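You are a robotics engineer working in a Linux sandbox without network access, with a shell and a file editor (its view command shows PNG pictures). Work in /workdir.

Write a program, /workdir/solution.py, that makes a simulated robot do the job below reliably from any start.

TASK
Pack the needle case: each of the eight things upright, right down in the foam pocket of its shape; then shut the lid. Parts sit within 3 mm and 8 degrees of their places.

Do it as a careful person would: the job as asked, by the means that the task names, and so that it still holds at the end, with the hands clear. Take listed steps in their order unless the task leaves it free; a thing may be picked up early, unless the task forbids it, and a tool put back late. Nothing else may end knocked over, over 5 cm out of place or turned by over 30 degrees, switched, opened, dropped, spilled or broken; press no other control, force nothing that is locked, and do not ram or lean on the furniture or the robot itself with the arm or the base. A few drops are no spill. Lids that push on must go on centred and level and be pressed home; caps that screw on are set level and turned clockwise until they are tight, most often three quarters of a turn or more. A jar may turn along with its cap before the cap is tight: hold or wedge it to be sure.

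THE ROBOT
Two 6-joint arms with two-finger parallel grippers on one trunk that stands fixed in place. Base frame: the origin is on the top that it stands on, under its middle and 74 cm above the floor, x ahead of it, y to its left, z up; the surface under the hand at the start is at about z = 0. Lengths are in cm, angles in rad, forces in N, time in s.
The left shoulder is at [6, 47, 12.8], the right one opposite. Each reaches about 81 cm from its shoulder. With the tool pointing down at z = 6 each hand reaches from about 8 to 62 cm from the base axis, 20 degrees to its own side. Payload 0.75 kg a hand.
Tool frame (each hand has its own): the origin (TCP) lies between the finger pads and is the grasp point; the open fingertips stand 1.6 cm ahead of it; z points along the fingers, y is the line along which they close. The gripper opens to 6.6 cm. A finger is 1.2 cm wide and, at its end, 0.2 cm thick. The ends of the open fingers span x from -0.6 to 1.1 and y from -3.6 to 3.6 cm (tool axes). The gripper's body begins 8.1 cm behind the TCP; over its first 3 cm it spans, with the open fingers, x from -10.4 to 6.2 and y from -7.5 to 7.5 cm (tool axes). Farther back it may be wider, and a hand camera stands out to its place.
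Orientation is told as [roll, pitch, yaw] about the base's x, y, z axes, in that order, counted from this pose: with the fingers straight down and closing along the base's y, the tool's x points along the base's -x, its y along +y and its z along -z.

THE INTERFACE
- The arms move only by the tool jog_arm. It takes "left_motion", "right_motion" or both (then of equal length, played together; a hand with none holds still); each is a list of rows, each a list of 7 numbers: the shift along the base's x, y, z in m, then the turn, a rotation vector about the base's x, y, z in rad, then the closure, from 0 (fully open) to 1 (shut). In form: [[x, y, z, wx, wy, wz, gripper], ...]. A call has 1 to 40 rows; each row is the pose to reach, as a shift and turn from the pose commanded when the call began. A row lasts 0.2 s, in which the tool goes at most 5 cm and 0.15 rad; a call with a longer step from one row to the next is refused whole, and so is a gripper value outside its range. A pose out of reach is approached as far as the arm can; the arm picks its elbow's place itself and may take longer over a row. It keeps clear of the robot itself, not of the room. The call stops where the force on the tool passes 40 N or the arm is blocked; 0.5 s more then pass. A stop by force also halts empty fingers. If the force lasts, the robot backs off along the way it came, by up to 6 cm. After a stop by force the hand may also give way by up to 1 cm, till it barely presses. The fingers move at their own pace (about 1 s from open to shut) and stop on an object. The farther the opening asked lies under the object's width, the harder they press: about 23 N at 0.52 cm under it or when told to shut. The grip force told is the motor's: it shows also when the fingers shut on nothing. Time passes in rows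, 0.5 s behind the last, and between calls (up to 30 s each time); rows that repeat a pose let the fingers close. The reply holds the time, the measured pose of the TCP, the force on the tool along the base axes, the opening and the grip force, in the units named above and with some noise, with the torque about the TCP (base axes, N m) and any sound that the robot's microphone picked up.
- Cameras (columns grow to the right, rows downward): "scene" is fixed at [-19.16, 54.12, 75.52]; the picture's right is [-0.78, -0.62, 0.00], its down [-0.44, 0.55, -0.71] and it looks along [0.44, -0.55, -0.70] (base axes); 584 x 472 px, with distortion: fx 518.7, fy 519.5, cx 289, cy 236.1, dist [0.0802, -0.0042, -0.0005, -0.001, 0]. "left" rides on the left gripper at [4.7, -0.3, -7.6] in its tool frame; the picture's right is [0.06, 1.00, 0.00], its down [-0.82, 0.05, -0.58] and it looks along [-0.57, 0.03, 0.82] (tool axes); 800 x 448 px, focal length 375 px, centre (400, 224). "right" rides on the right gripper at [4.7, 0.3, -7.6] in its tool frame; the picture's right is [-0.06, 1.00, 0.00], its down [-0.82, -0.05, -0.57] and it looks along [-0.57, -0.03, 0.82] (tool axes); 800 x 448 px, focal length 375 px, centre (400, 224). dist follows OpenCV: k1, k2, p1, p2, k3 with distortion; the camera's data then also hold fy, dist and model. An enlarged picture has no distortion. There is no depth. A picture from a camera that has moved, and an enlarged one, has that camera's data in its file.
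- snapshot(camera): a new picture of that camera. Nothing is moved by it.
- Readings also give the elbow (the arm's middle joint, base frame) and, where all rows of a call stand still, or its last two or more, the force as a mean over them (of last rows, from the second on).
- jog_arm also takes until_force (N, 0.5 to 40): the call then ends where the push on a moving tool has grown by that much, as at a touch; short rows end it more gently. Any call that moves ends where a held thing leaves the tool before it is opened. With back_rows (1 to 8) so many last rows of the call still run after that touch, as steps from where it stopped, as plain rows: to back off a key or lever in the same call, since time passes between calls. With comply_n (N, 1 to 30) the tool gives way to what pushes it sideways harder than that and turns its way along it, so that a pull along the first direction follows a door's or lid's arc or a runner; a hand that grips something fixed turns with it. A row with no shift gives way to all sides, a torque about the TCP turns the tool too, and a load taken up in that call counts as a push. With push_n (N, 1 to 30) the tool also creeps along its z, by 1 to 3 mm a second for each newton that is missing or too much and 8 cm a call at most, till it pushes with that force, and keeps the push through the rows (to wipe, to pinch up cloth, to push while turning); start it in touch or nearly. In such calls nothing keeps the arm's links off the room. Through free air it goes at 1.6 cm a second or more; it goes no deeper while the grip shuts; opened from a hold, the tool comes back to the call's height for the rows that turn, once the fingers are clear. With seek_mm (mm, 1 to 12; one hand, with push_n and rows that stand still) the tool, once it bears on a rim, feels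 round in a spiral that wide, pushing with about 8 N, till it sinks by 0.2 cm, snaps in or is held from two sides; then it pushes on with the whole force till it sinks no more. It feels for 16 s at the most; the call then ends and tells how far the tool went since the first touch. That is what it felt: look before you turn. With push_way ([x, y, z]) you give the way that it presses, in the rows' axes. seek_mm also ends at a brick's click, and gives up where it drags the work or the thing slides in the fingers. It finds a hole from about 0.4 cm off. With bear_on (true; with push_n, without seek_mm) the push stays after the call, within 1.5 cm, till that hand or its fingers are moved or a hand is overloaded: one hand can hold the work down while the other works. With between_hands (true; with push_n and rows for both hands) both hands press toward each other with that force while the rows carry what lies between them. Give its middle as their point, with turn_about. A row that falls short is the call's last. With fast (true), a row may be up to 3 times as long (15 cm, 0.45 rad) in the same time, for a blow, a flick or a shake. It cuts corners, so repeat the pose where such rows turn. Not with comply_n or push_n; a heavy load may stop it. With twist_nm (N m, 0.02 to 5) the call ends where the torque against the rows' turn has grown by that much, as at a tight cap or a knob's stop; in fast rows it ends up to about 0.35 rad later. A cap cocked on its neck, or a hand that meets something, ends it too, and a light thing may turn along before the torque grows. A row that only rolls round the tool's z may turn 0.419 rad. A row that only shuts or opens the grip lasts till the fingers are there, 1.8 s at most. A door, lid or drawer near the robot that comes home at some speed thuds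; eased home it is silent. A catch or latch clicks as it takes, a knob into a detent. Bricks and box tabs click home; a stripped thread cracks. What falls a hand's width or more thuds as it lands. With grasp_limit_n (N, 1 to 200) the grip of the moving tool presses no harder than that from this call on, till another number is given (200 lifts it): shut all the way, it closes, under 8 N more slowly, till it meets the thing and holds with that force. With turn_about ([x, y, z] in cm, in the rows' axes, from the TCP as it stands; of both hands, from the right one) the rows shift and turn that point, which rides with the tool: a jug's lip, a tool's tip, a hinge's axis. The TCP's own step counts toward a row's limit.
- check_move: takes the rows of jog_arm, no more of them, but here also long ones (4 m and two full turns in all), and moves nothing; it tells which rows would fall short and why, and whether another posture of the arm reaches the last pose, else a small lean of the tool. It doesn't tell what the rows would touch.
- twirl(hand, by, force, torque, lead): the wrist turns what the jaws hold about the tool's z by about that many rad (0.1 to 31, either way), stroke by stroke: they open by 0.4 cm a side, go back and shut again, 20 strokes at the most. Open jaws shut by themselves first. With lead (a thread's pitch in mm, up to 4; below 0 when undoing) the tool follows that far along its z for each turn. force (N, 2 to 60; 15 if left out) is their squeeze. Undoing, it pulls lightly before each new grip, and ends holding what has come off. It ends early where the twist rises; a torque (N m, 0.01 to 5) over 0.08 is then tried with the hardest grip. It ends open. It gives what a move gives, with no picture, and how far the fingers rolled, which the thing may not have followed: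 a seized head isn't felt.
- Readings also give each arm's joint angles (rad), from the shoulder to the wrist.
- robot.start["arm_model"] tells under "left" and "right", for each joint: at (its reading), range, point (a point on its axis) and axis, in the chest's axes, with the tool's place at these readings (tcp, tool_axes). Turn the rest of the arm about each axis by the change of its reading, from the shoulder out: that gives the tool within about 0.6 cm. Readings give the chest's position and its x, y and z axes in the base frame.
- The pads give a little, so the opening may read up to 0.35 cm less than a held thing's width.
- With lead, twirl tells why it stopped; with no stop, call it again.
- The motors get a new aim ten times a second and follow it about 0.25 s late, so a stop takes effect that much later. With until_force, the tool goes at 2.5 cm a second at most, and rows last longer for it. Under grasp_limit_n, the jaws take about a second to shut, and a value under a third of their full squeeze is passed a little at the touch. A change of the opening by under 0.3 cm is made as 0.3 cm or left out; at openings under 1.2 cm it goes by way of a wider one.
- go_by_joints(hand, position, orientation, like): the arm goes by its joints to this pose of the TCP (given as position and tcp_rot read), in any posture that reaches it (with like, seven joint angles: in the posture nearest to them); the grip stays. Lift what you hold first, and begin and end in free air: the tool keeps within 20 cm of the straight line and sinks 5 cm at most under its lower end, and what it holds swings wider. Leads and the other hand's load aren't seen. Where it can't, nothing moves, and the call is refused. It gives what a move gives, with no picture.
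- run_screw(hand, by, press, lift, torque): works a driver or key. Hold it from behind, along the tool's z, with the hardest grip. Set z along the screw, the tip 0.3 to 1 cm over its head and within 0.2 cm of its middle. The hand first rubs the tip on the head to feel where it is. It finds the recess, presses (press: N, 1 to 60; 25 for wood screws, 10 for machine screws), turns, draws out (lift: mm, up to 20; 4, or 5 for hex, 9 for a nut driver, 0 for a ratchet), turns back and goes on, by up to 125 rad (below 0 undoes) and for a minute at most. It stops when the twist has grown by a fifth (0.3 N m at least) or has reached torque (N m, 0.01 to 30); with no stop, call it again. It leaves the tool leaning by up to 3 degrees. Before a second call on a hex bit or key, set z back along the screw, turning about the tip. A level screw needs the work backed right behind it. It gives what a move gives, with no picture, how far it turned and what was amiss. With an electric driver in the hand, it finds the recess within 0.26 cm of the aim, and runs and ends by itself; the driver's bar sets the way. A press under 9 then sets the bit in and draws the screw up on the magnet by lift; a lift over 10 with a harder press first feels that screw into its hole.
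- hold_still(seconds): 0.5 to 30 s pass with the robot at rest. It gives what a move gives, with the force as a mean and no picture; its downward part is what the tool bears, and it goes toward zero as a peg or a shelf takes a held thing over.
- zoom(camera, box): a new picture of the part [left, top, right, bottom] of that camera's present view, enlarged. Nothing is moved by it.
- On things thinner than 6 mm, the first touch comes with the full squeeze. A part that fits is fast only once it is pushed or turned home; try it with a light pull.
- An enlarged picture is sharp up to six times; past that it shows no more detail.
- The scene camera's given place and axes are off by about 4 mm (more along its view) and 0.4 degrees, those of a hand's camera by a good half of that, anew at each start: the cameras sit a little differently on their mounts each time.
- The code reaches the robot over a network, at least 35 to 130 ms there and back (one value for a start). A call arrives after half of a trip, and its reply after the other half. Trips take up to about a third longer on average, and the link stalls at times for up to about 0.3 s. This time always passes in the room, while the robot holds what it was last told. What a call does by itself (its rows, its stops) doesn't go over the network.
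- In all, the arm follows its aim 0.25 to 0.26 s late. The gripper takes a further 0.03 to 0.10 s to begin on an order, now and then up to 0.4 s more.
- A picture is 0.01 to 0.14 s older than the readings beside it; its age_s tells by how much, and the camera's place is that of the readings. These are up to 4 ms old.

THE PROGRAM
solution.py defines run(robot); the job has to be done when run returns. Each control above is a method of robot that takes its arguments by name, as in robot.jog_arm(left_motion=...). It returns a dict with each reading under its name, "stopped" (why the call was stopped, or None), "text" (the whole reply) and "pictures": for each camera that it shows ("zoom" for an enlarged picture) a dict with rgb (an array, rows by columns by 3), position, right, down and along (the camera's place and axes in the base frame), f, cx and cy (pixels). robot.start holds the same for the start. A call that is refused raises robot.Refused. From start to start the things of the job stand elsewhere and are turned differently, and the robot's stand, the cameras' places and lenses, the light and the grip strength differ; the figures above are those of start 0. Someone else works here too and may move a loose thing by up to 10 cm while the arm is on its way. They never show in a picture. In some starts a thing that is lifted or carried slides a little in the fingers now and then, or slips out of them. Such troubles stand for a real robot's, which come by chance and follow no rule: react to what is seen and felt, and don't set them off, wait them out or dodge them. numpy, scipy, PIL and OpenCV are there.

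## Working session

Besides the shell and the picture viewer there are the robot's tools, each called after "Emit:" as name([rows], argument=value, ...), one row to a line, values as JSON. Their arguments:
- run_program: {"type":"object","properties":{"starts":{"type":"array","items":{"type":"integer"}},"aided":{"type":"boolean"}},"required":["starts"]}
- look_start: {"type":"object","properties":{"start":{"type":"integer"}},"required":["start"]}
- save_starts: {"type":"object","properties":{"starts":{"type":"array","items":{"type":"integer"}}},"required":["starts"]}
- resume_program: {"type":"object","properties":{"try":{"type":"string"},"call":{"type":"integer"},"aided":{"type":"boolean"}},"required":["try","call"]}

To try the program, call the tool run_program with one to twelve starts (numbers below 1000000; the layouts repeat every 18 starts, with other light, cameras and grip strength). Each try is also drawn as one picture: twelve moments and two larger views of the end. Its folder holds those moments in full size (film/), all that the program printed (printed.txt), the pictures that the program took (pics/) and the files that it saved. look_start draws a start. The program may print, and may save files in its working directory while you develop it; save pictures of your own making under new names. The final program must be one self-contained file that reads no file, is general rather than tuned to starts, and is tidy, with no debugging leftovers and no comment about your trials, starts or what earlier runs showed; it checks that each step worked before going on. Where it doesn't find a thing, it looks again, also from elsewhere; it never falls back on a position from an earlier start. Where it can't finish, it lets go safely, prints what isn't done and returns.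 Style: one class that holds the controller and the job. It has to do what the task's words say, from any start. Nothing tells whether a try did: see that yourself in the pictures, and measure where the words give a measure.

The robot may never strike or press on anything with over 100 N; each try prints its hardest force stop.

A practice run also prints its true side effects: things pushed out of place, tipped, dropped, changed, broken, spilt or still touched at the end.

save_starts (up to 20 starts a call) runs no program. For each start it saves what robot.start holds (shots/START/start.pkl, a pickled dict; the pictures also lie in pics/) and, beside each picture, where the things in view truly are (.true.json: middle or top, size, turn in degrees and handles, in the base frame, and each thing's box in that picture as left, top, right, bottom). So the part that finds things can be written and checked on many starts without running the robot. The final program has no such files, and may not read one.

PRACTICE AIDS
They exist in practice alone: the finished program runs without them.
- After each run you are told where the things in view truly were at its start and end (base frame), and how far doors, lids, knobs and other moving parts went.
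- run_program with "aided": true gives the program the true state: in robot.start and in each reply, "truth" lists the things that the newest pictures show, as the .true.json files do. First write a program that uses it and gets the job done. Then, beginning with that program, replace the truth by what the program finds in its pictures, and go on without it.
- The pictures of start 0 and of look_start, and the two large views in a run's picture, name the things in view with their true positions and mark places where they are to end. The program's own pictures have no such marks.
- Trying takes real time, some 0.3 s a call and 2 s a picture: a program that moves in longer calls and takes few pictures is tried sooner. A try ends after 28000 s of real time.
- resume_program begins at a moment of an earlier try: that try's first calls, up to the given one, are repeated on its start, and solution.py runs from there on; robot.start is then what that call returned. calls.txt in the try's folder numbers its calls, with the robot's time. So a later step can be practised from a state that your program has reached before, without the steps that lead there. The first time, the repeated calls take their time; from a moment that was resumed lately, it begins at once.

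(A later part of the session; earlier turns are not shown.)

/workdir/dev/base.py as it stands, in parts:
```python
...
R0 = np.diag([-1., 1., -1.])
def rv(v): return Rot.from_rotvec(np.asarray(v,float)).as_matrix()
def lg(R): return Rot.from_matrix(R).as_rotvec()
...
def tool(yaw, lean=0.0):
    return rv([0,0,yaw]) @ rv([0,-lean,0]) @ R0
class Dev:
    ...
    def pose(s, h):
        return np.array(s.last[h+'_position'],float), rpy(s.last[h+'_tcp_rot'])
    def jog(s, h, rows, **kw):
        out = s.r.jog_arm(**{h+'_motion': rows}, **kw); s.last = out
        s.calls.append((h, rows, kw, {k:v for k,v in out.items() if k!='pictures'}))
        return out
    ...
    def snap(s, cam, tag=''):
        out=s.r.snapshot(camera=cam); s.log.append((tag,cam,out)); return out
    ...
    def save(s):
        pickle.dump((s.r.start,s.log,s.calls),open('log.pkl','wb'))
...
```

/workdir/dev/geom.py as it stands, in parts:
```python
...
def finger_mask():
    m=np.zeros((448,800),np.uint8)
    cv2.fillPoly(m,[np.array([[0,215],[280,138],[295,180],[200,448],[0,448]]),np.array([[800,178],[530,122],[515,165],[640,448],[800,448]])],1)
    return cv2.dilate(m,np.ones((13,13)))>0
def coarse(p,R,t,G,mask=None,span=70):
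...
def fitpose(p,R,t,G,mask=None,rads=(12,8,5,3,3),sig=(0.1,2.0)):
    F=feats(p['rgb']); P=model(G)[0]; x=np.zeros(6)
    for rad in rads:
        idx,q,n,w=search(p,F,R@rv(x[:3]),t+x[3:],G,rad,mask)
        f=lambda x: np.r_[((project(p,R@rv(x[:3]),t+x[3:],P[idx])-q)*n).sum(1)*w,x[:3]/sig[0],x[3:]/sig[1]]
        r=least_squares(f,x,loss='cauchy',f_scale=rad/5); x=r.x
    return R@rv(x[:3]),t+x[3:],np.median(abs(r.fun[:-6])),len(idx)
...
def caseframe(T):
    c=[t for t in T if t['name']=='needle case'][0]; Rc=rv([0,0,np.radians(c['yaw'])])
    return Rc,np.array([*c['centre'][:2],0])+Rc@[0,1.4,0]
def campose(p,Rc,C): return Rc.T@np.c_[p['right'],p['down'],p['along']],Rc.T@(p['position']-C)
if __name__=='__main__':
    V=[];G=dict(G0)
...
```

View /workdir/v/a.png

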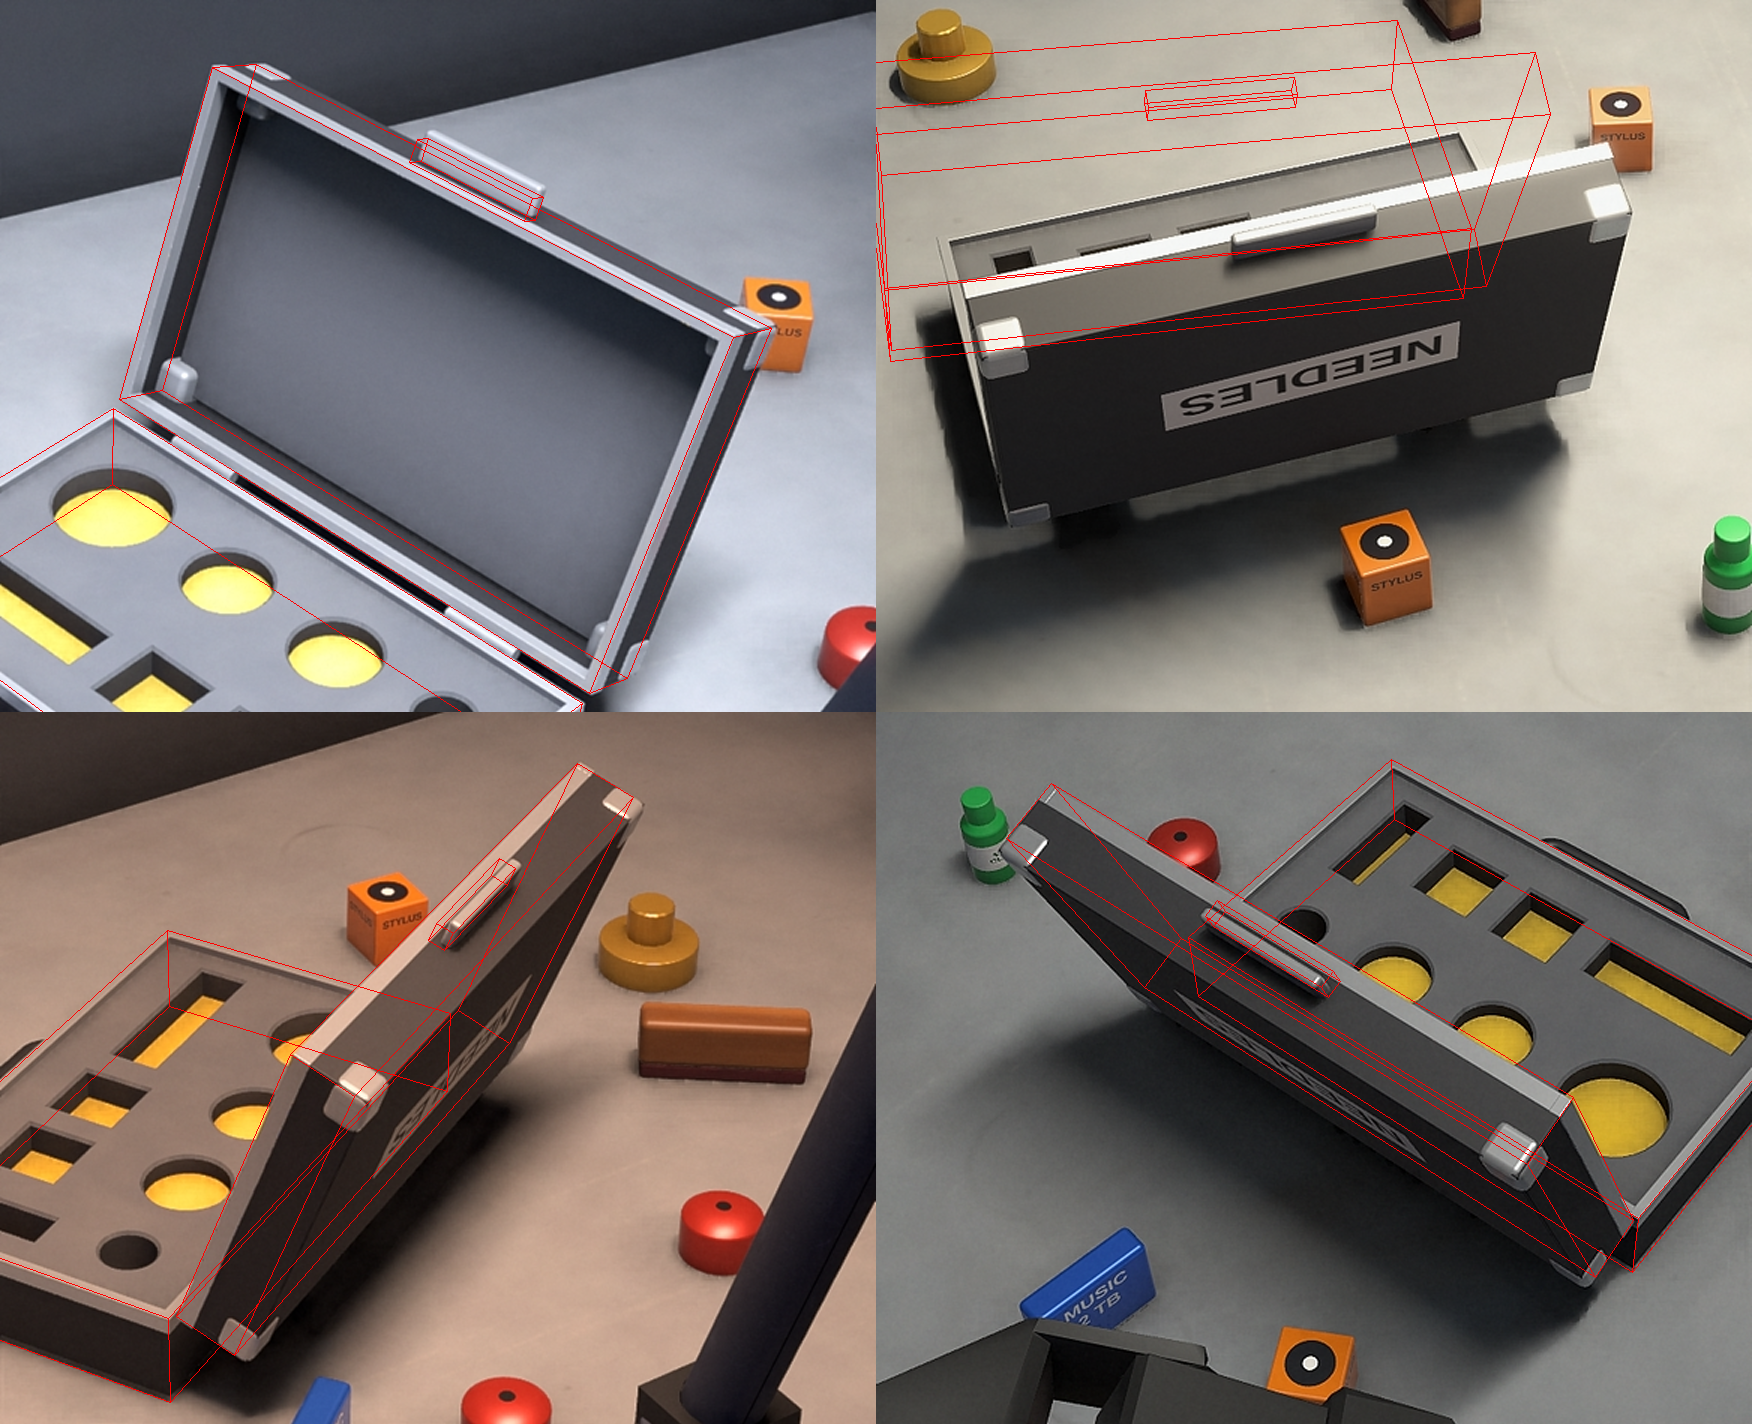

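```bash
cd /workdir; cat > dev/kin.py <<'EOF'
import sys; sys.path.insert(0,'/workdir/dev')
from geom import *
L1=np.hypot(30,6);A1=np.arctan2(6,30);L2=30.;L3=19.97
SH={'left':np.array([6,47,12.8]),'right':np.array([6,-47,12.8])}
SG={'left':np.array([-1,1,1,-1,1,-1.]),'right':np.ones(6)}
LO=np.array([-2.9,-1.7,0.3,-2.6,0.25,-2.95]);HI=np.array([2.9,1.19,3.0,2.6,2.15,2.95])
def Rz(a): c,s=np.cos(a),np.sin(a); return np.array([[c,-s,0],[s,c,0],[0,0,1]])
def Ry(a): c,s=np.cos(a),np.sin(a); return np.array([[c,0,s],[0,1,0],[-s,0,c]])
def fk(h,q,full=False):
    R1=Rz(q[0]); e=SH[h]+L1*(R1@Ry(q[1]+A1))[:,2]; R3=R1@Ry(q[1]+q[2]); w=e+L2*R3[:,2]; R=R3@Rz(q[3])@Ry(q[4])@Rz(q[5])
    return (w+L3*R[:,2],R,e,w) if full else (w+L3*R[:,2],R)
def ik(h,p,R,check=True):
    w=p-L3*R[:,2]-SH[h]; D=np.linalg.norm(w); c=(D*D-L1*L1-L2*L2)/(2*L1*L2)
    if abs(c)>1: return None
    b=np.arccos(c); q0=np.arctan2(w[1],w[0]); q1=np.arctan2(np.hypot(w[0],w[1]),w[2])-np.arctan2(L2*np.sin(b),L1+L2*c)-A1; q2=b+A1
    M=(Rz(q0)@Ry(q1+q2)).T@R
    q=np.array([q0,q1,q2,np.arctan2(M[1,2],M[0,2]),np.arccos(M[2,2]),np.arctan2(M[2,1],-M[2,0])])
    return q if not check or ((q>LO)&(q<HI)).all() else None
def qread(o,h): return np.delete(np.array(o[h+'_joint angles']),2)*SG[h]
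HAND=np.array([[x,y,z,1.5] for x in(-1.5,1.5) for y in (-6,-3,0,3,6) for z in (-9.6,)]+[[-8.2,0,-10.6,3],[4.7,0,-7.8,1.6],[0,0,-13,3],[0,0,-17,3.5],[0,0,-20,3.5]]+[[0,y*(3.5-z*.12),z,r] for y in(-1,1) for z,r in((1,.7),(-1,1.2),(-3.5,2),(-6,2.6))])
def sdbox(P,c,hh):
    d=abs(P-c)-hh; return np.linalg.norm(np.maximum(d,0),axis=-1)+np.minimum(d.max(-1),0)
def clear(h,q,Rc,C):
    p,R,e,w=fk(h,q,True); S=np.vstack([p+HAND[:,:3]@R.T,[e+(w-e)*s for s in np.linspace(0,1,10)]]); r=np.r_[HAND[:,3],np.full(10,3.5)]
    L=(S-C)@Rc; d=sdbox(L,[0,0,2.3],[13.6,8.1,2.3]); M=(L-[0,8.3,4.6])@rv([-np.radians(110),0,0])
    d=np.minimum(d,sdbox(M,[0,-8.8,1.8],[13.6,8.7,1.8])); d=np.minimum(d,S[:,2]-6); d=np.minimum(d,np.hypot(S[:,0]+3,S[:,1])-6)
    return (d-r).min()
class Dev2(Dev):
    def __init__(s,robot):
        super().__init__(robot); s.cmd={h:(s.pose(h)[0],R0.copy()) for h in SH}; s.q={h:ik(h,*s.cmd[h],False) for h in SH}; s.hist=[]
    def goq(s,h,qs,hold=1,g=None,step=3.5,**kw):
        if g is not None: s.grip[h]=g
        path=[]
        for q in qs:
            a=s.q[h]; n=1
            while True:
                Ps=[fk(h,a+(q-a)*k/n) for k in range(n+1)]
                if all(np.linalg.norm(x[0]-y[0])<step and np.linalg.norm(lg(x[1]@y[1].T))<.13 for x,y in zip(Ps,Ps[1:])): break
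                n+=1
            path+=Ps[1:]; s.q[h]=q
        path+=[path[-1]]*hold
        for i in range(0,len(path),40):
            p0,Rc=s.cmd[h]; rows=[[float(x) for x in np.r_[(p-p0)/100,lg(R@Rc.T),s.grip[h]]] for p,R in path[i:i+40]]
            o=s.jog(h,rows,**kw); s.cmd[h]=path[i:i+40][-1]
            if o['stopped'] or 'reach' in o['text']: print('!!',o['stopped'],[l for l in o['text'].split('\n') if 'reach' in l])
        return o
EOF
cat > solution.py <<'EOF'
import sys, os
sys.path.insert(0,'/workdir/dev')
from kin import *
def run(robot):
    d=Dev2(robot); Rc,C=caseframe(robot.start['truth']); rng=np.random.default_rng(1)
    park={h:ik(h,np.array([28,s*47,27.]),R0) for h,s in(('left',1),('right',-1))}
    for h in SH: d.goq(h,[park[h]])
    for h in ('right','left'):
        def free(a,b): return min(clear(h,a+(b-a)*s,Rc,C) for s in np.linspace(0,1,25))>2
        n=0
        while n<22:
            p=C+Rc@[rng.uniform(-11,11),rng.uniform(-8,3),rng.uniform(10,20)]; R=tool(rng.uniform(-3.1,3.1),rng.uniform(-.45,.6))
            q=ik(h,p,R)
            if q is None or not free(d.q[h],q): continue
            look=p+R@[4.7,0,-7.6]; al=R@[-.35,0,.93]; hit=Rc.T@(look+al*(4-look[2])/al[2]-C)
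            if abs(hit[0])>9 or abs(hit[1])>4: continue
            d.goq(h,[q],hold=2); d.snap(h,('far',q)); n+=1
        if h=='right':
            q0=ik(h,C+Rc@[3,-3,13],tool(0,-.15)); up=ik(h,C+Rc@[3,-6,18],tool(0,0)); print(free(d.q[h],up)); d.goq(h,[up,q0],hold=2)
            ph=rng.uniform(0,6,6)
            for k in range(44):
                tri=lambda x: 2/np.pi*np.arcsin(np.sin(x))
                q=q0+np.array([.016,.02,.025,.04,.04,.04])*tri(2*np.pi*k/np.array([22,19,25,21,17,23]))
                d.goq(h,[q],hold=2); d.snap(h,('near',q))
        for k in range(300):
            p=C+Rc@[rng.uniform(-11,11),rng.uniform(-12,3),rng.uniform(15,25)]; q=ik(h,p,tool(rng.uniform(-3,3),rng.uniform(0,.4)))
            if q is not None and free(d.q[h],q) and free(q,park[h]): break
        d.goq(h,[q,park[h]])
        d.goq(h,[ik(h,np.array([30,50*SH[h][1]/47,20.]),tool(-np.sign(SH[h][1])*1.57,-.35))])
        for g in (0,.25,.5,.75,1):
            d.goq(h,[d.q[h]],g=g,hold=4); d.snap(h,('gap',g))
        d.goq(h,[park[h]],g=0)
    d.save()
EOF
```

```text
(no output)
```

Emit:
run_program(starts=[1,11], aided=true)

```text
start 1: the program ran to its end; ended at 294 s after 207 calls; force stops 0; side effects: none; picture: runs/005_start1/film.png
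truly, at the start (base frame, cm): needle case middle [33.1, -2.3, 2.3], turned -89.0 degrees; record weight middle [27.2, -22.3, 2.0], turned 57.0 degrees; record centre middle [35.5, 35.5, 1.3], turned 64.0 degrees; record centre middle [28.5, -38.1, 1.3], turned 25.0 degrees; stylus cleaner bottle middle [18.7, 14.4, 2.8], turned 114.0 degrees; record brush middle [47.6, -24.0, 1.7], turned 16.0 degrees; stylus box middle [58.0, 18.2, 1.7], turned 25.0 degrees; stylus box middle [45.8, -38.9, 1.7], turned -32.0 degrees; music drive middle [50.6, 7.9, 2.2], turned -178.0 degrees; needle case lid middle [48.3, -1.9, 11.6], turned to 110.0 degrees (shut 0.0, open 110.0)
truly, at the end (base frame, cm): needle case middle [33.1, -2.3, 2.3], turned -89.0 degrees; record weight middle [27.2, -22.3, 2.0], turned 57.0 degrees; record centre middle [35.5, 35.5, 1.3], turned 64.0 degrees; record centre middle [28.5, -38.1, 1.3], turned 25.0 degrees; stylus cleaner bottle middle [18.7, 14.4, 2.8], turned 114.0 degrees; record brush middle [47.6, -24.0, 1.7], turned 16.0 degrees; stylus box middle [58.0, 18.2, 1.7], turned 25.0 degrees; stylus box middle [45.8, -38.9, 1.7], turned -32.0 degrees; music drive middle [50.6, 7.9, 2.2], turned -178.0 degrees
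truly, parts that move: needle case lid turns from 0 (shut) to 110 (open) degrees: 110 at the start, 110 to 110 on the way, 110 at the end
True

start 11: the program ran to its end; ended at 295 s after 208 calls; force stops 0; side effects: none; picture: runs/005_start11/film.png
truly, at the start (base frame, cm): needle case middle [34.3, -8.9, 2.3], turned -97.0 degrees; record weight middle [17.7, -27.5, 2.0], turned 95.0 degrees; record centre middle [37.5, 23.6, 1.3], turned -123.0 degrees; record centre middle [19.4, -36.3, 1.3], turned -5.0 degrees; stylus cleaner bottle middle [13.3, 21.8, 2.8], turned 16.0 degrees; record brush middle [27.3, -36.7, 1.7], turned -61.0 degrees; stylus box middle [52.8, 1.5, 1.7], turned -135.0 degrees; stylus box middle [40.3, -40.4, 1.7], turned -151.0 degrees; music drive middle [13.2, -5.1, 2.2], turned 78.0 degrees; needle case lid middle [49.4, -10.8, 11.6], turned to 110.0 degrees (shut 0.0, open 110.0)
truly, at the end (base frame, cm): needle case middle [34.3, -8.9, 2.3], turned -97.0 degrees; record weight middle [17.7, -27.5, 2.0], turned 95.0 degrees; record centre middle [37.5, 23.6, 1.3], turned -123.0 degrees; stylus cleaner bottle middle [13.3, 21.8, 2.8], turned 16.0 degrees; record brush middle [27.3, -36.7, 1.7], turned -61.0 degrees; stylus box middle [40.3, -40.4, 1.7], turned -151.0 degrees; music drive middle [13.2, -5.1, 2.2], turned 78.0 degrees; needle case lid middle [49.4, -10.8, 11.6], turned to 110.0 degrees (shut 0.0, open 110.0)
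truly, parts that move: needle case lid turns from 0 (shut) to 110 (open) degrees: 110 at the start, 110 to 110 on the way, 110 at the end
True
```

```bash
cd /workdir; python3 - <<'EOF'
import pickle
G=dict(zf=4.2,c=0.15,d=0.16,hx=13.53,hx2=13.53,hy=8.04,hy2=8.04,rim=0.48,zr=4.58,
 w_x=-9.0,w_y=3.5,w_a=2.68,w_z=2.84, c1_x=4.2,c1_y=3.5,c1_a=1.98,c1_z=3.24, c2_x=-2.0,c2_y=3.5,c2_a=1.98,c2_z=3.24, bo_x=9.8,bo_y=3.8,bo_a=1.28,bo_z=0.84,
 b1_x=5.4,b1_y=-3.5,b1_a=1.68,b1_b=1.68,b1_z=2.64, b2_x=0.4,b2_y=-3.5,b2_a=1.68,b2_b=1.68,b2_z=2.64, br_x=-7.4,br_y=-3.7,br_a=4.28,br_b=1.18,br_z=2.64, dr_x=10.3,dr_y=-3.2,dr_a=0.88,dr_b=2.98,dr_z=1.64)
pickle.dump(G,open('dev/G.pkl','wb'))
EOF
cat > dev/m3.py <<'EOF'
import sys; sys.path.insert(0,'dev')
from kin import *
G=pickle.load(open('dev/G.pkl','rb'))
D=[]
for run in ['005_start1','005_start11']:
    start,log,calls=pickle.load(open(f'runs/{run}/log.pkl','rb')); Rc,C=caseframe(start['truth'])
    for (tag,q),h,o in log:
        if tag=='gap': continue
        p=pic(o); R,t=campose(p,Rc,C); mask=finger_mask()
        R1,t1=coarse(p,R,t,G,mask); R1,t1,e,n=fitpose(p,R1,t1,G,mask)
        D.append(dict(run=run,h=h,tag=tag,qc=q,qr=qread(o,h),Rr=Rc@R,tr=Rc@t+C,Rt=Rc@R1,tt=Rc@t1+C,e=e,n=n,pos=np.array(o[h+'_position']),R=rpy(o[h+'_tcp_rot']),f=o[h+'_ft_force'],tq=o[h+'_ft_torque']))
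    print(list(o.keys()))
pickle.dump(D,open('dev/D.pkl','wb'))
for d in D[:22:2]+D[66:88:2]: print(d['h'],round(d['e'],2),d['n'],np.degrees(lg(d['Rt']@d['Rr'].T)),d['tt']-d['tr'],(d['qc']-d['qr'])*1000, (ik(d['h'],d['pos'],d['R'],False)-d['qr'])*1000)
print([ (round(d['e'],2),d['n']) for d in D if d['e']>.2])
EOF
time python3 dev/m3.py
```

```text
Traceback (most recent call last):
  File "/workdir/dev/m3.py", line 11, in <module>
    D.append(dict(run=run,h=h,tag=tag,qc=q,qr=qread(o,h),Rr=Rc@R,tr=Rc@t+C,Rt=Rc@R1,tt=Rc@t1+C,e=e,n=n,pos=np.array(o[h+'_position']),R=rpy(o[h+'_tcp_rot']),f=o[h+'_ft_force'],tq=o[h+'_ft_torque']))
                                              ~~~~~^^^^^
  File "/workdir/dev/kin.py", line 19, in qread
    def qread(o,h): return np.delete(np.array(o[h+'_joint angles']),2)*SG[h]
                                              ~^^^^^^^^^^^^^^^^^^^
KeyError: 'right_joint angles'

real	0m0.697s
user	0m0.743s
sys	0m0.107s
```

```bash
cd /workdir; python3 - <<'EOF'
s=open('dev/m3.py').read()
s=s.replace("R1,t1=coarse","o0=o; o=min([c[3] for c in calls if c[0]==h],key=lambda r:np.linalg.norm(np.array(r[h+'_position'])+rpy(r[h+'_tcp_rot'])@[4.7,.3*SG[h][0],-7.6]-p['position'])+(abs(r['time']-o0['time']) if 'time' in o0 else 0))\n        R1,t1=coarse").replace("print(list(o.keys()))","print(list(o0.keys()))")
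open('dev/m3.py','w').write(s)
EOF
time python3 dev/m3.py
```

```text
['stopped', 'text', 'taken', 'truth', 'pictures']
['stopped', 'text', 'taken', 'truth', 'pictures']
right 0.15 281 [ 0.25  2.52 -0.32] [ 0.51 -0.17 -0.37] [ -0.19  -0.15   9.25  -2.95 -40.05   9.81] [ 0.38 -2.81  4.04  0.55 -3.06  1.23]
right 0.15 292 [-0.25  2.15  0.1 ] [ 0.3  -0.7  -0.27] [  2.77 -13.79  31.66   1.64 -35.53  23.53] [-0.1  -1.02  2.24  0.08  1.23  1.26]
right 0.13 199 [0.68 1.91 0.3 ] [ 0.17 -0.75 -0.06] [ -4.72 -32.34  20.68   3.6  -30.88  13.67] [ 0.2  -1.62  3.99 -1.5  -3.03  0.52]
right 0.13 212 [ 0.62  1.85 -0.11] [ 0.12 -0.6  -0.11] [  3.35 -21.79  23.41   4.05 -31.53  11.98] [ 0.86 -0.6   1.2  -1.33 -0.96  2.16]
right 0.13 196 [0.45 1.98 0.79] [ 0.59 -0.15 -0.27] [  0.06 -58.37 117.9   -3.58 -89.34  -4.37] [ 0.41 -8.33 15.01 -0.31 -6.49 -0.9 ]
right 0.15 267 [ 0.21  2.68 -0.3 ] [ 0.59 -0.21 -0.38] [ -4.84  -2.91  10.66  -5.31 -31.46  16.61] [-0.8  -2.32  1.61 -0.67 -1.24  1.45]
right 0.12 253 [-0.51  2.08 -0.63] [ 0.28 -0.16 -0.62] [ -0.73  -8.67  22.99  -5.25 -38.73  25.8 ] [-1.93 -0.88  2.34  1.44  1.52  0.92]
right 0.17 293 [0.21 1.78 0.34] [ 0.05 -0.5  -0.26] [ -6.49 -40.99  43.26   5.92 -40.07  11.52] [-0.45 -2.07  3.96  1.17 -0.68  1.29]
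right 0.14 288 [0.28 1.63 0.63] [ 0.08 -0.53 -0.2 ] [  4.41 -21.93  46.09   4.3  -45.63   8.71] [ 0.45 -1.13  2.14  1.07 -0.6   1.16]
right 0.12 252 [-0.14  2.16 -0.49] [ 0.37 -0.61 -0.19] [  0.96   5.87   1.58  -0.44 -28.26  19.45] [ 0.78 -1.46  2.22 -1.66 -1.28  1.89]
right 0.15 235 [ 0.43  1.38 -0.26] [ 0.07 -0.38 -0.22] [ -3.99 -24.85  26.76   9.65 -34.69   0.98] [ 0.29 -0.57  0.25 -1.03  1.05  0.6 ]
left 0.09 208 [ 0.14 -0.28 -1.72] [ 0.31 -0.15  0.4 ] [  0.99  -8.05   3.31   5.06 -21.12  -3.84] [ 0.34 -2.55  3.39  0.55 -1.42 -2.54]
left 0.07 315 [ 0.1  -0.29 -1.6 ] [ 0.34 -0.02  0.36] [ -3.05 -32.33  23.88   2.22 -21.22   3.22] [ 1.09 -0.55  0.33 -0.34 -0.88 -1.34]
left 0.09 359 [ 0.06 -0.81 -1.56] [0.21 0.31 0.2 ] [ -3.53 -30.79  12.2   -0.62 -17.33  -8.22] [ 0.54 -2.27  2.94 -0.87 -2.76 -1.28]
left 0.11 165 [ 0.24 -0.27 -1.58] [-0.31 -0.28  0.26] [ -3.24 -11.95  -0.16   0.2  -12.42 -12.01] [ 0.16 -4.93  6.24  0.15 -3.76  0.36]
left 0.11 274 [ 0.32 -0.92 -1.63] [0.02 0.34 0.17] [  6.63 -27.83  -0.26  -4.39 -13.2    5.58] [-0.02 -2.59  1.29  0.22 -0.1  -2.49]
left 0.1 333 [ 0.41 -0.44 -1.69] [-0.35  0.21  0.19] [ -0.11  -7.56  -4.54   7.16 -12.64 -15.61] [ 0.64 -1.16  0.65 -0.09  0.92 -2.02]
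left 0.1 283 [ 0.33 -0.65 -1.75] [-0.19  0.35  0.18] [ -0.46 -26.69   6.27  -3.52 -20.05   5.56] [ 0.94 -1.82  3.15 -0.43 -2.99  0.01]
left 0.07 436 [-0.05 -0.47 -1.48] [0.04 0.23 0.3 ] [ -3.99 -16.78  12.66   0.73 -16.99  -7.98] [-0.66 -3.62  4.39 -1.47 -2.46 -1.88]
left 0.08 326 [ 0.18 -0.42 -1.58] [-0.39 -0.04  0.23] [ -2.66 -28.74   9.71   3.5  -20.48 -11.82] [ 0.54 -3.99  6.48  1.13 -4.2  -1.24]
left 0.09 456 [ 0.07 -0.42 -1.6 ] [0.31 0.03 0.34] [ -0.11 -32.78   5.75  -1.94 -13.61 -16.26] [-0.76 -1.43  2.62 -0.7  -0.94 -0.96]
left 0.11 196 [ 0.35 -0.62 -1.6 ] [-0.38  0.14  0.21] [ -3.58  -5.72 -10.42  -0.87  -4.85 -13.54] [-0.1  -3.85  7.03  0.85 -1.85 -3.  ]
[]
real	0m40.544s
user	0m35.677s
sys	0m5.012s
```

```bash
cd /workdir; cat > dev/m4.py <<'EOF'
import sys; sys.path.insert(0,'dev')
from kin import *
import matplotlib
D=pickle.load(open('dev/D.pkl','rb'))
EOF
python3 -c "import matplotlib" ; cat > dev/m4.py <<'EOF'
import sys; sys.path.insert(0,'dev')
from kin import *
D=pickle.load(open('dev/D.pkl','rb'))
def axes(h,q):
    p,R,e,w=fk(h,q,True); R1=Rz(q[0]); R3=R1@Ry(q[1]+q[2])
    return np.array([SH[h],SH[h],e,w,w,w]),np.array([R1[:,2],R1[:,1],R1[:,1],R3[:,2],(R3@Rz(q[3]))[:,1],R[:,2]]),p,R,e,w
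def grav(h,q):
    P,A,p,R,e,w=axes(h,q)
    M=[(0.8,SH[h]+.7*(e-SH[h]),1),(0.32,e+.35*(w-e),2),(0.41,e+.85*(w-e),3),(0.12,w+4*R[:,2],4),(0.6,w+R@[-1.5,0,11],5)]
    return np.array([sum(np.cross(c-P[j],[0,0,-9.81*m])@A[j] for m,c,l in M if l>=j)/100 for j in range(6)])
if __name__=='__main__':
  for run in ['005_start1','005_start11']:
    for h in ('right','left'):
        S=[d for d in D if d['run']==run and d['h']==h]
        for d in S:
            d['Rm']=d['R'].T@d['Rr']; d['tm']=d['R'].T@(d['tr']-d['pos'])
        Rm=Rot.from_matrix([d['Rm'] for d in S]).mean().as_matrix(); tm=np.mean([d['tm'] for d in S],0)
        print(run,h,'mount',tm,np.std([d['tm'] for d in S],0), np.std([lg(d['Rm']@Rm.T) for d in S],0)*1000, repr(Rm.round(4).tolist()))
        for d in S:
            Rt=d['Rr']@Rm.T; d['q']=ik(h,d['tr']-Rt@tm,Rt,False); d['g']=grav(h,d['q'])
        F=[d for d in S if d['tag']=='far']
        def res(x,F,mode):
            out=[]
            for d in F:
                p,R=fk(h,d['q']+x[:6]+x[6:12]*d['g']*mode); Rc=R@rv(x[12:15])@Rm; t=p+R@(tm+x[15:18])
                Z=Rz(x[20]); out.append(np.r_[lg(Z@d['Rt']@Rc.T)*57.3,(Z@(d['tt']-[33,-5,0])+[33+x[18],-5+x[19],0]-t)*10])
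            return np.array(out)
        for mode in (0,1):
            r=least_squares(lambda x:np.r_[(res(x,F,mode)*[10,10,10,1,1,1]).ravel()*2,x/np.r_[[.04]*6,[.01]*6,[.005]*3,[.25]*3,.05,.05,.005]],np.zeros(21))
            x=r.x; print('  off',x[:6]*1000,'k',x[6:12]*1000,'cam',x[12:15]*1000,x[15:18],'rms',res(x,F,mode).std(0))
        if h=='right':
            for d in S:
                if d['tag']=='near':
                    Z=Rz(x[20]); Rt=Z@d['Rt']@(rv(x[12:15])@Rm).T; pt=Z@(d['tt']-[33,-5,0])+[33+x[18],-5+x[19],0]-Rt@(tm+x[15:18])
                    d['qt']=ik(h,pt,Rt,False)-x[:6]-x[6:12]*d['g']
            N=[d for d in S if d['tag']=='near']; m=np.mean([d['qc'] for d in N],0); mr=np.mean([d['q'] for d in N],0)
            if run=='005_start1':
                for d in N[:30]: print(((d['qc']-m)*1000).round().astype(int),((d['q']-mr)*1000).round(1),((d['qt']-d['q'])*1000).round(1))
EOF
python3 dev/m4.py
```

```text
005_start1 right mount [ 4.74  0.27 -7.56] [0.05 0.04 0.02] [0.9  1.19 0.55] [[-0.0598, -0.8166, -0.5741], [0.9982, -0.0492, -0.034], [-0.0005, -0.5751, 0.8181]]
  off [-17.39   1.59  -1.    33.4   14.66 -21.16] k [-0. -0.  0. -0.  0.  0.] cam [-4.6   0.37  0.21] [-0.14 -0.29  0.23] rms [0.06 0.09 0.07 0.36 0.25 0.32]
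  off [-17.45   2.04  -6.77  33.75  14.44 -21.9 ] k [ 0.    0.02  1.57 -6.95 -2.36  0.99] cam [-4.52  0.6   0.2 ] [-0.14 -0.3   0.21] rms [0.05 0.08 0.07 0.38 0.27 0.33]
[ 0 -1 -2  0 -4  0] [ -4.2 -16.4   4.8  -0.5  -1.5  -0.8] [ 1.5 -1.1  0.4 -2.4 -0.9  2.3]
[3 3 2 7 6 6] [-4.2 -9.9  2.9  7.4  6.3 -0.1] [ 1.1 -0.2  0.  -1.9 -1.   1.6]
[ 6  7  6 15 15 13] [-1.7 -5.   1.5 14.5 14.6  3.6] [ 1.2 -1.   1.2 -2.6 -1.4  2.2]
[ 9 11 10 23 24 20] [ 1.2  0.8  3.1 22.6 23.2 17.5] [ 0.8  0.5 -0.8 -2.  -0.2  2. ]
[12 15 14 30 34 27] [ 4.9  5.9  7.6 29.8 31.2 22. ] [ 0.8 -1.4  1.4 -2.3 -1.8  1.4]
[15 18 18 38 29 34] [ 9.5  7.5  9.4 34.9 28.6 26.5] [ 1.  -1.8  2.4 -2.2 -2.7  1.4]
[15 13 22 34 20 38] [10.2  8.  13.4 35.1 20.7 36.3] [ 0.7 -1.   1.9 -2.5 -2.2  1.3]
[12  9 20 26 10 31] [10.   8.4 15.5 29.8  8.1 31.5] [ 0.8 -1.1  1.6 -2.  -1.7  1.1]
[ 9  5 16 19  1 24] [10.4  7.6 16.3 18.7 -0.5 24.7] [ 0.2 -1.1  1.5 -1.6 -2.   0.9]
[ 6  1 12 11 -8 17] [10.   7.8  9.8 13.9  1.4 24.7] [ 0.5  0.3 -0.5 -1.5  0.1  1.3]
[  3  -3   8   4 -18  10] [  8.1   7.6   8.6   5.8 -11.9  12.3] [ 0.9  0.2 -0.6 -2.2 -0.2  1.9]
[  0  -8   4  -4 -27   3] [  3.2   6.9   3.3  -1.9 -20.4   7.1] [ 0.9  0.3 -0.3 -2.  -0.6  1.4]
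[ -3 -12   0 -12 -37  -4] [  2.1   4.1   3.7 -10.2 -38.5   3.3] [ 0.9  0.8 -1.7 -2.2  0.4  1.5]
[ -6 -16  -4 -19 -41 -11] [ -1.3   1.5  -1.5 -16.6 -37.1  -9.5] [ 1.  -0.6  0.9 -2.2 -1.4  1.7]
[ -9 -20  -8 -27 -32 -18] [ -4.3  -2.8  -9.7 -24.9 -29.7 -12.6] [ 0.8 -0.5  0.1 -2.1 -1.1  1.2]
[-12 -18 -12 -34 -23 -25] [ -8.1  -3.4 -14.8 -32.4 -21.1 -24.4] [ 1.2 -1.4  1.5 -2.1 -1.5  1.8]
[-15 -14 -16 -38 -13 -32] [-10.   -5.  -16.3 -36.  -14.3 -26.3] [ 1.2 -0.8  0.7 -2.  -1.7  1.8]
[-15 -10 -20 -31  -4 -39] [ -9.9  -4.7 -25.3 -33.6   2.8 -34.3] [ 1.  -1.6  2.9 -2.2 -3.2  0.9]
[-12  -6 -24 -23   6 -35] [-10.1  -5.5 -23.1 -21.5   4.7 -34.6] [ 1.3 -0.7 -0.3 -2.4 -0.7  1.7]
[ -9  -1 -26 -15  15 -28] [-10.   -4.9 -25.6 -17.1  16.1 -34.8] [ 1.  -1.1  1.3 -1.9 -1.5  1.3]
[ -6   3 -22  -8  24 -21] [-10.   -4.  -27.1 -10.3  24.  -24.6] [ 1.2 -1.4  1.9 -2.5 -2.   1.5]
[ -3   7 -18   0  34 -14] [ -7.4  -3.2 -25.8  -3.   34.6 -19.1] [ 0.7 -0.3  0.2 -2.3 -0.9  0.9]
[  0  11 -14   7  29  -7] [ -3.5  -1.8 -18.8   8.1  28.3 -10.5] [ 0.8 -0.2  0.2 -2.1 -1.   1.4]
[  3  15 -10  15  20   0] [ -1.5   6.7 -18.2  14.2  25.   -7.6] [ 1.3 -0.6  0.6 -2.6 -1.4  1.8]
[ 6 18 -6 23 10  6] [  2.    6.6 -13.7  19.8  13.4   2.7] [ 1.2  1.5 -2.5 -2.5  0.2  2.1]
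[ 9 13 -2 30  1 13] [  5.5   8.3 -12.9  27.3   5.2  14.4] [ 0.7 -0.3 -0.4 -2.1 -0.2  1.5]
[12  9  2 38 -8 20] [ 9.9  7.7  0.8 30.7 -9.9 16.8] [ 0.9  0.5 -1.1 -2.2 -0.5  1.6]
[ 15   5   6  34 -18  27] [  9.9   8.2   4.9  33.5 -22.6  22.7] [ 1.  -0.6  1.2 -2.1 -1.8  1.8]
[ 15   1  10  26 -27  34] [ 10.2   7.1   7.7  30.1 -26.9  29.8] [ 0.6  0.9 -1.5 -1.7  0.3  1.7]
[ 12  -3  14  19 -37  38] [ 10.3   8.    9.2  17.9 -36.9  37. ] [ 0.6 -0.7  0.  -1.7  0.1  1.7]
005_start1 left mount [ 4.72 -0.27 -7.55] [0.03 0.03 0.02] [0.81 0.75 0.71] [[0.0594, -0.8168, -0.5738], [0.9982, 0.0484, 0.0345], [-0.0004, -0.5748, 0.8183]]
  off [-3.61 -2.26  3.07  8.6  -3.29 17.04] k [-0.  0. -0.  0. -0. -0.] cam [-0.16 -1.36  0.03] [ 0.24  0.11 -0.27] rms [0.03 0.05 0.01 0.16 0.15 0.12]
  off [-3.6  -1.61  3.05  8.65 -3.29 17.06] k [-0.   -0.08 -0.01  0.68  1.11  0.42] cam [-0.15 -1.49  0.03] [ 0.24  0.11 -0.27] rms [0.03 0.05 0.01 0.17 0.15 0.12]
005_start11 right mount [ 4.74  0.26 -7.56] [0.04 0.05 0.02] [1.05 2.71 1.61] [[-0.0589, -0.8161, -0.5749], [0.9983, -0.0482, -0.0338], [-0.0001, -0.5759, 0.8175]]
  off [-18.16  -5.63   2.85  51.67  -1.5   33.39] k [ 0. -0. -0. -0. -0. -0.] cam [-3.76 -2.31  0.99] [-0.42 -0.27  0.33] rms [0.06 0.06 0.03 0.34 0.21 0.22]
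  off [-18.23  -4.58   1.33  51.9   -1.41  32.7 ] k [ 0.   -0.07  0.25 -4.55  2.75 -0.96] cam [-3.64 -2.25  0.98] [-0.42 -0.27  0.32] rms [0.05 0.05 0.02 0.36 0.23 0.22]
005_start11 left mount [ 4.72 -0.27 -7.55] [0.04 0.03 0.02] [1.19 1.11 0.65] [[0.0608, -0.8165, -0.5741], [0.9981, 0.0496, 0.0351], [-0.0002, -0.5752, 0.818]]
  off [-9.75  1.43  1.87 39.63 12.19 38.5 ] k [ 0. -0.  0.  0. -0. -0.] cam [ 2.57 -0.78  0.6 ] [-0.05  0.    0.2 ] rms [0.05 0.06 0.05 0.35 0.3  0.24]
  off [-9.73  3.74  0.77 39.55 12.01 38.72] k [-0.   -0.24  0.22  0.22  1.96  0.72] cam [ 2.53 -0.97  0.6 ] [-0.05  0.01  0.19] rms [0.04 0.06 0.05 0.36 0.3  0.23]Traceback (most recent call last):
  File "<string>", line 1, in <module>
    import matplotlib
ModuleNotFoundError: No module named 'matplotlib'
```

```bash
cd /workdir; cat > dev/m5.py <<'EOF'
import sys; sys.path.insert(0,'dev')
from m4 import *
for run in ['005_start1','005_start11']:
    start,log,calls=pickle.load(open(f'runs/{run}/log.pkl','rb'))
    for h in ('right','left'):
        S=[d for d in D if d['run']==run and d['h']==h]
        for d in S:
            d['q']=ik(h,d['pos'],d['R'],False); d['g']=grav(h,d['q']); P,A,p,R,e,w=axes(h,d['q'])
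            d['tau']=np.array([A[j]@(np.cross((p-P[j])/100,d['f'])+d['tq']) for j in range(6)])
        def err(x,S):
            E=[]
            for d in S:
                p,R=fk(h,d['qc']); q=ik(h,p+x[:3],R@rv(x[3:6]),False); E.append(q-d['q'] if q is not None else np.zeros(6))
            return np.array(E)
        S2=[d for d in S if d['qc'][2]>.6]
        Gm=np.array([d['g'] for d in S2]); T=np.array([d['tau'] for d in S2])
        f=lambda x:(err(x,S2)-Gm*x[6:12]-T*x[12:18])*1000
        r=least_squares(lambda x:np.r_[f(x).ravel(),x[6:]*10],np.zeros(18)); x=r.x
        print(run,h,'start',start[h+'_position'],start[h+'_tcp_rot'],'dp',x[:3],'dR',x[3:6]*1000,'\n kg',x[6:12]*1000,'kt',x[12:]*1000,'\n rms',f(x).std(0),'|tau|max',abs(T).max(0),'g',Gm.mean(0))
        if run=='005_start1':
          E=err(x,S)*1000
          for i in range(1,12): print('  ',np.sign(S[i]['qc']-S[i-1]['qc']).astype(int),E[i].round().astype(int),S[i]['tau'].round(2),S[i]['g'][1:3])
EOF
python3 dev/m5.py
```

```text
005_start1 right start [28.74, -0.59, 22.21] [-0.021, 0.011, 0.007] dp [-0.14 -0.27  1.31] dR [-2.69 -2.01 -6.84] 
 kg [   0.     -3.58   -0.28  -12.21   -5.23 -204.13] kt [ -4.99  -1.31  -1.62  -2.97  -0.61 -44.69] 
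 rms [ 3.7  10.01  6.01  2.51  4.05  2.87] |tau|max [1.03 2.55 4.57 0.49 3.82 0.14] g [ 0.    7.45  3.43  0.01 -0.02 -0.  ]
   [ 1  1 -1 -1  1 -1] [  2 -16 -14  -1   6 -12] [-0.69  1.82  4.41  0.23  3.14  0.06] [7.98 3.4 ]
   [ 1  1 -1 -1  1  1] [  5 -23   5  -4  -4   6] [-0.5  -0.14  0.6  -0.05  0.82 -0.08] [7.99 3.32]
   [-1  1  1  1 -1 -1] [ -4 -27   6   1  -7  -3] [0.51 0.33 0.96 0.3  0.72 0.09] [8.15 3.47]
   [-1 -1 -1  1  1  1] [ -5 -39 -12   2   7   5] [ 0.21  2.25  0.5   0.01 -0.91 -0.11] [7.96 3.4 ]
   [-1 -1  1  1 -1 -1] [ -4 -37   2   0   2  -5] [ 0.48 -0.87 -4.21  0.2  -3.07  0.11] [6.88 3.59]
   [ 1 -1  1  1 -1  1] [  3 -37   3   3   2   5] [-0.32 -0.21 -3.59 -0.05 -2.73 -0.1 ] [6.7  3.43]
   [ 1  1  1 -1 -1 -1] [  5 -16   5  -5   1  -3] [-0.27 -1.08 -0.46 -0.08  0.29  0.14] [7.02 3.34]
   [-1  1 -1  1  1  1] [ -2 -43  44   1 -30  -2] [ 0.5   0.85  1.81  0.03  2.33 -0.05] [8.97 3.41]
   [ 1 -1  1 -1 -1 -1] [  4 -36  -5   0   6  -7] [-0.44 -0.48 -3.54 -0.14 -2.62  0.11] [7.15 3.49]
   [-1  1 -1 -1  1  1] [ -6 -17  -8  -2   2   3] [-0.38  1.44  3.79  0.08  2.45 -0.11] [7.53 3.42]
   [ 1 -1  1 -1 -1 -1] [  4 -36   3   2   0  -7] [ 0.29 -0.2  -2.86  0.02 -1.89  0.14] [6.19 3.35]
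005_start1 left start [33.69, 34.77, 31.1] [0.007, 0.016, -0.003] dp [-0.13  0.07  0.5 ] dR [0.02 1.15 3.9 ] 
 kg [  0.    -3.23  -1.41  -5.16  -1.92 279.74] kt [ -1.2    3.69  -1.73  -5.07   0.31 -65.96] 
 rms [ 3.58 10.79  6.64  3.17  4.24  3.5 ] |tau|max [1.13 2.57 4.62 0.55 4.16 0.16] g [ 0.    7.75  3.5  -0.04  0.07 -0.  ]
   [ 1  1 -1 -1  1 -1] [  1 -12 -10   0  -3  -6] [-0.89  1.69  4.15 -0.2   3.39  0.1 ] [8.08 3.58]
   [-1 -1  1  1  1  1] [ -6 -36  14   4  -6   8] [-0.04 -1.54 -3.26  0.07 -2.42 -0.09] [7.94 3.44]
   [ 1  1 -1 -1 -1  1] [ -1 -13 -11  -4  -1  12] [-0.81  2.57  4.62  0.31  3.89 -0.15] [8.8  3.57]
   [-1 -1  1  1 -1 -1] [ -6 -32  -2   2   1  -7] [ 0.43 -0.98 -4.17 -0.06 -3.04  0.11] [7.24 3.72]
   [ 1  1 -1  1  1  1] [  3  -7 -21   2   6   8] [-0.13  1.55  4.17 -0.34  3.1  -0.15] [7.88 3.46]
   [-1  1 -1  1  1 -1] [ -5 -13 -12  -1   3  -9] [-0.02 -0.03  0.74 -0.06  0.81  0.16] [8.32 3.34]
   [-1  1 -1 -1  1 -1] [ -3 -13 -13  -7  -1 -10] [0.04 1.89 3.22 0.19 3.4  0.1 ] [8.76 3.35]
   [ 1 -1  1  1 -1  1] [  5 -34  -5  -3   0   9] [-0.82  0.12 -3.43 -0.2  -2.36 -0.04] [7.75 3.74]
   [-1 -1 -1  1  1 -1] [ -7 -32 -18   5   7 -13] [-0.18  1.93  0.41 -0.09 -0.69  0.12] [7.32 3.61]
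   [-1  1 -1  1 -1 -1] [ -3 -13 -10   5  -2  -6] [ 1.13  1.25  3.68 -0.32  2.63  0.12] [7.92 3.45]
   [ 1 -1  1 -1 -1  1] [  0 -34   2  -2  -5   4] [-0.93  0.41 -3.36  0.19 -2.72 -0.13] [7.18 3.42]
005_start11 right start [33.79, -9.62, 22.37] [-0.018, 0.012, 0.007] dp [-0.03 -0.04  1.  ] dR [-2.39 -2.37 -7.19] 
 kg [  0.    -2.78  -2.09 -20.43  -0.2  137.2 ] kt [ -4.97  -1.6   -2.37  -5.34   0.1  -38.85] 
 rms [4.44 9.79 5.8  2.8  4.51 4.06] |tau|max [1.35 2.58 5.02 0.64 3.57 0.19] g [ 0.    6.68  3.39  0.   -0.02 -0.  ]
005_start11 left start [30.69, 17.58, 27.44] [0.015, 0.014, -0.004] dp [-0.26  0.47  1.46] dR [2.67 3.15 3.01] 
 kg [  0.    -6.86   0.08   7.42  30.45 132.12] kt [ -0.73   5.68  -2.37  -6.44  -0.39 -88.13] 
 rms [ 3.11 10.3  10.28  3.44  6.49  3.77] |tau|max [1.62 2.88 5.12 0.25 4.3  0.16] g [ 0.    8.31  3.67 -0.05  0.22  0.  ]
```

```bash
cd /workdir; cat > dev/m6.py <<'EOF'
import sys; sys.path.insert(0,'dev')
from m4 import *
start,log,calls=pickle.load(open(f'runs/005_start1/log.pkl','rb'))
ims=[]
for (tag,g),h,o in log:
    if tag=='gap' and g in (0,.5,1):
        im=(255*(pic(o)['rgb'][:,:,::-1]/255.)**.5).astype(np.uint8); ims.append(im)
print([(c[1][-1][6],c[3][c[0]+'_finger_gap'],c[3][c[0]+'_grasp_force']) for c in calls if c[1][-1][6]>0])
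cv2.imwrite('v/a.png',np.hstack([np.vstack(ims[:3]),np.vstack(ims[3:])]))
EOF
python3 dev/m6.py
```

```text
[(0.25, 5.0, 0.1), (0.5, 3.3, 0.1), (0.75, 1.6, 0.0), (1.0, 0.0, 26.1), (0.25, 5.0, 0.1), (0.5, 3.3, 0.1), (0.75, 1.6, 0.1), (1.0, 0.0, 26.0)]
```

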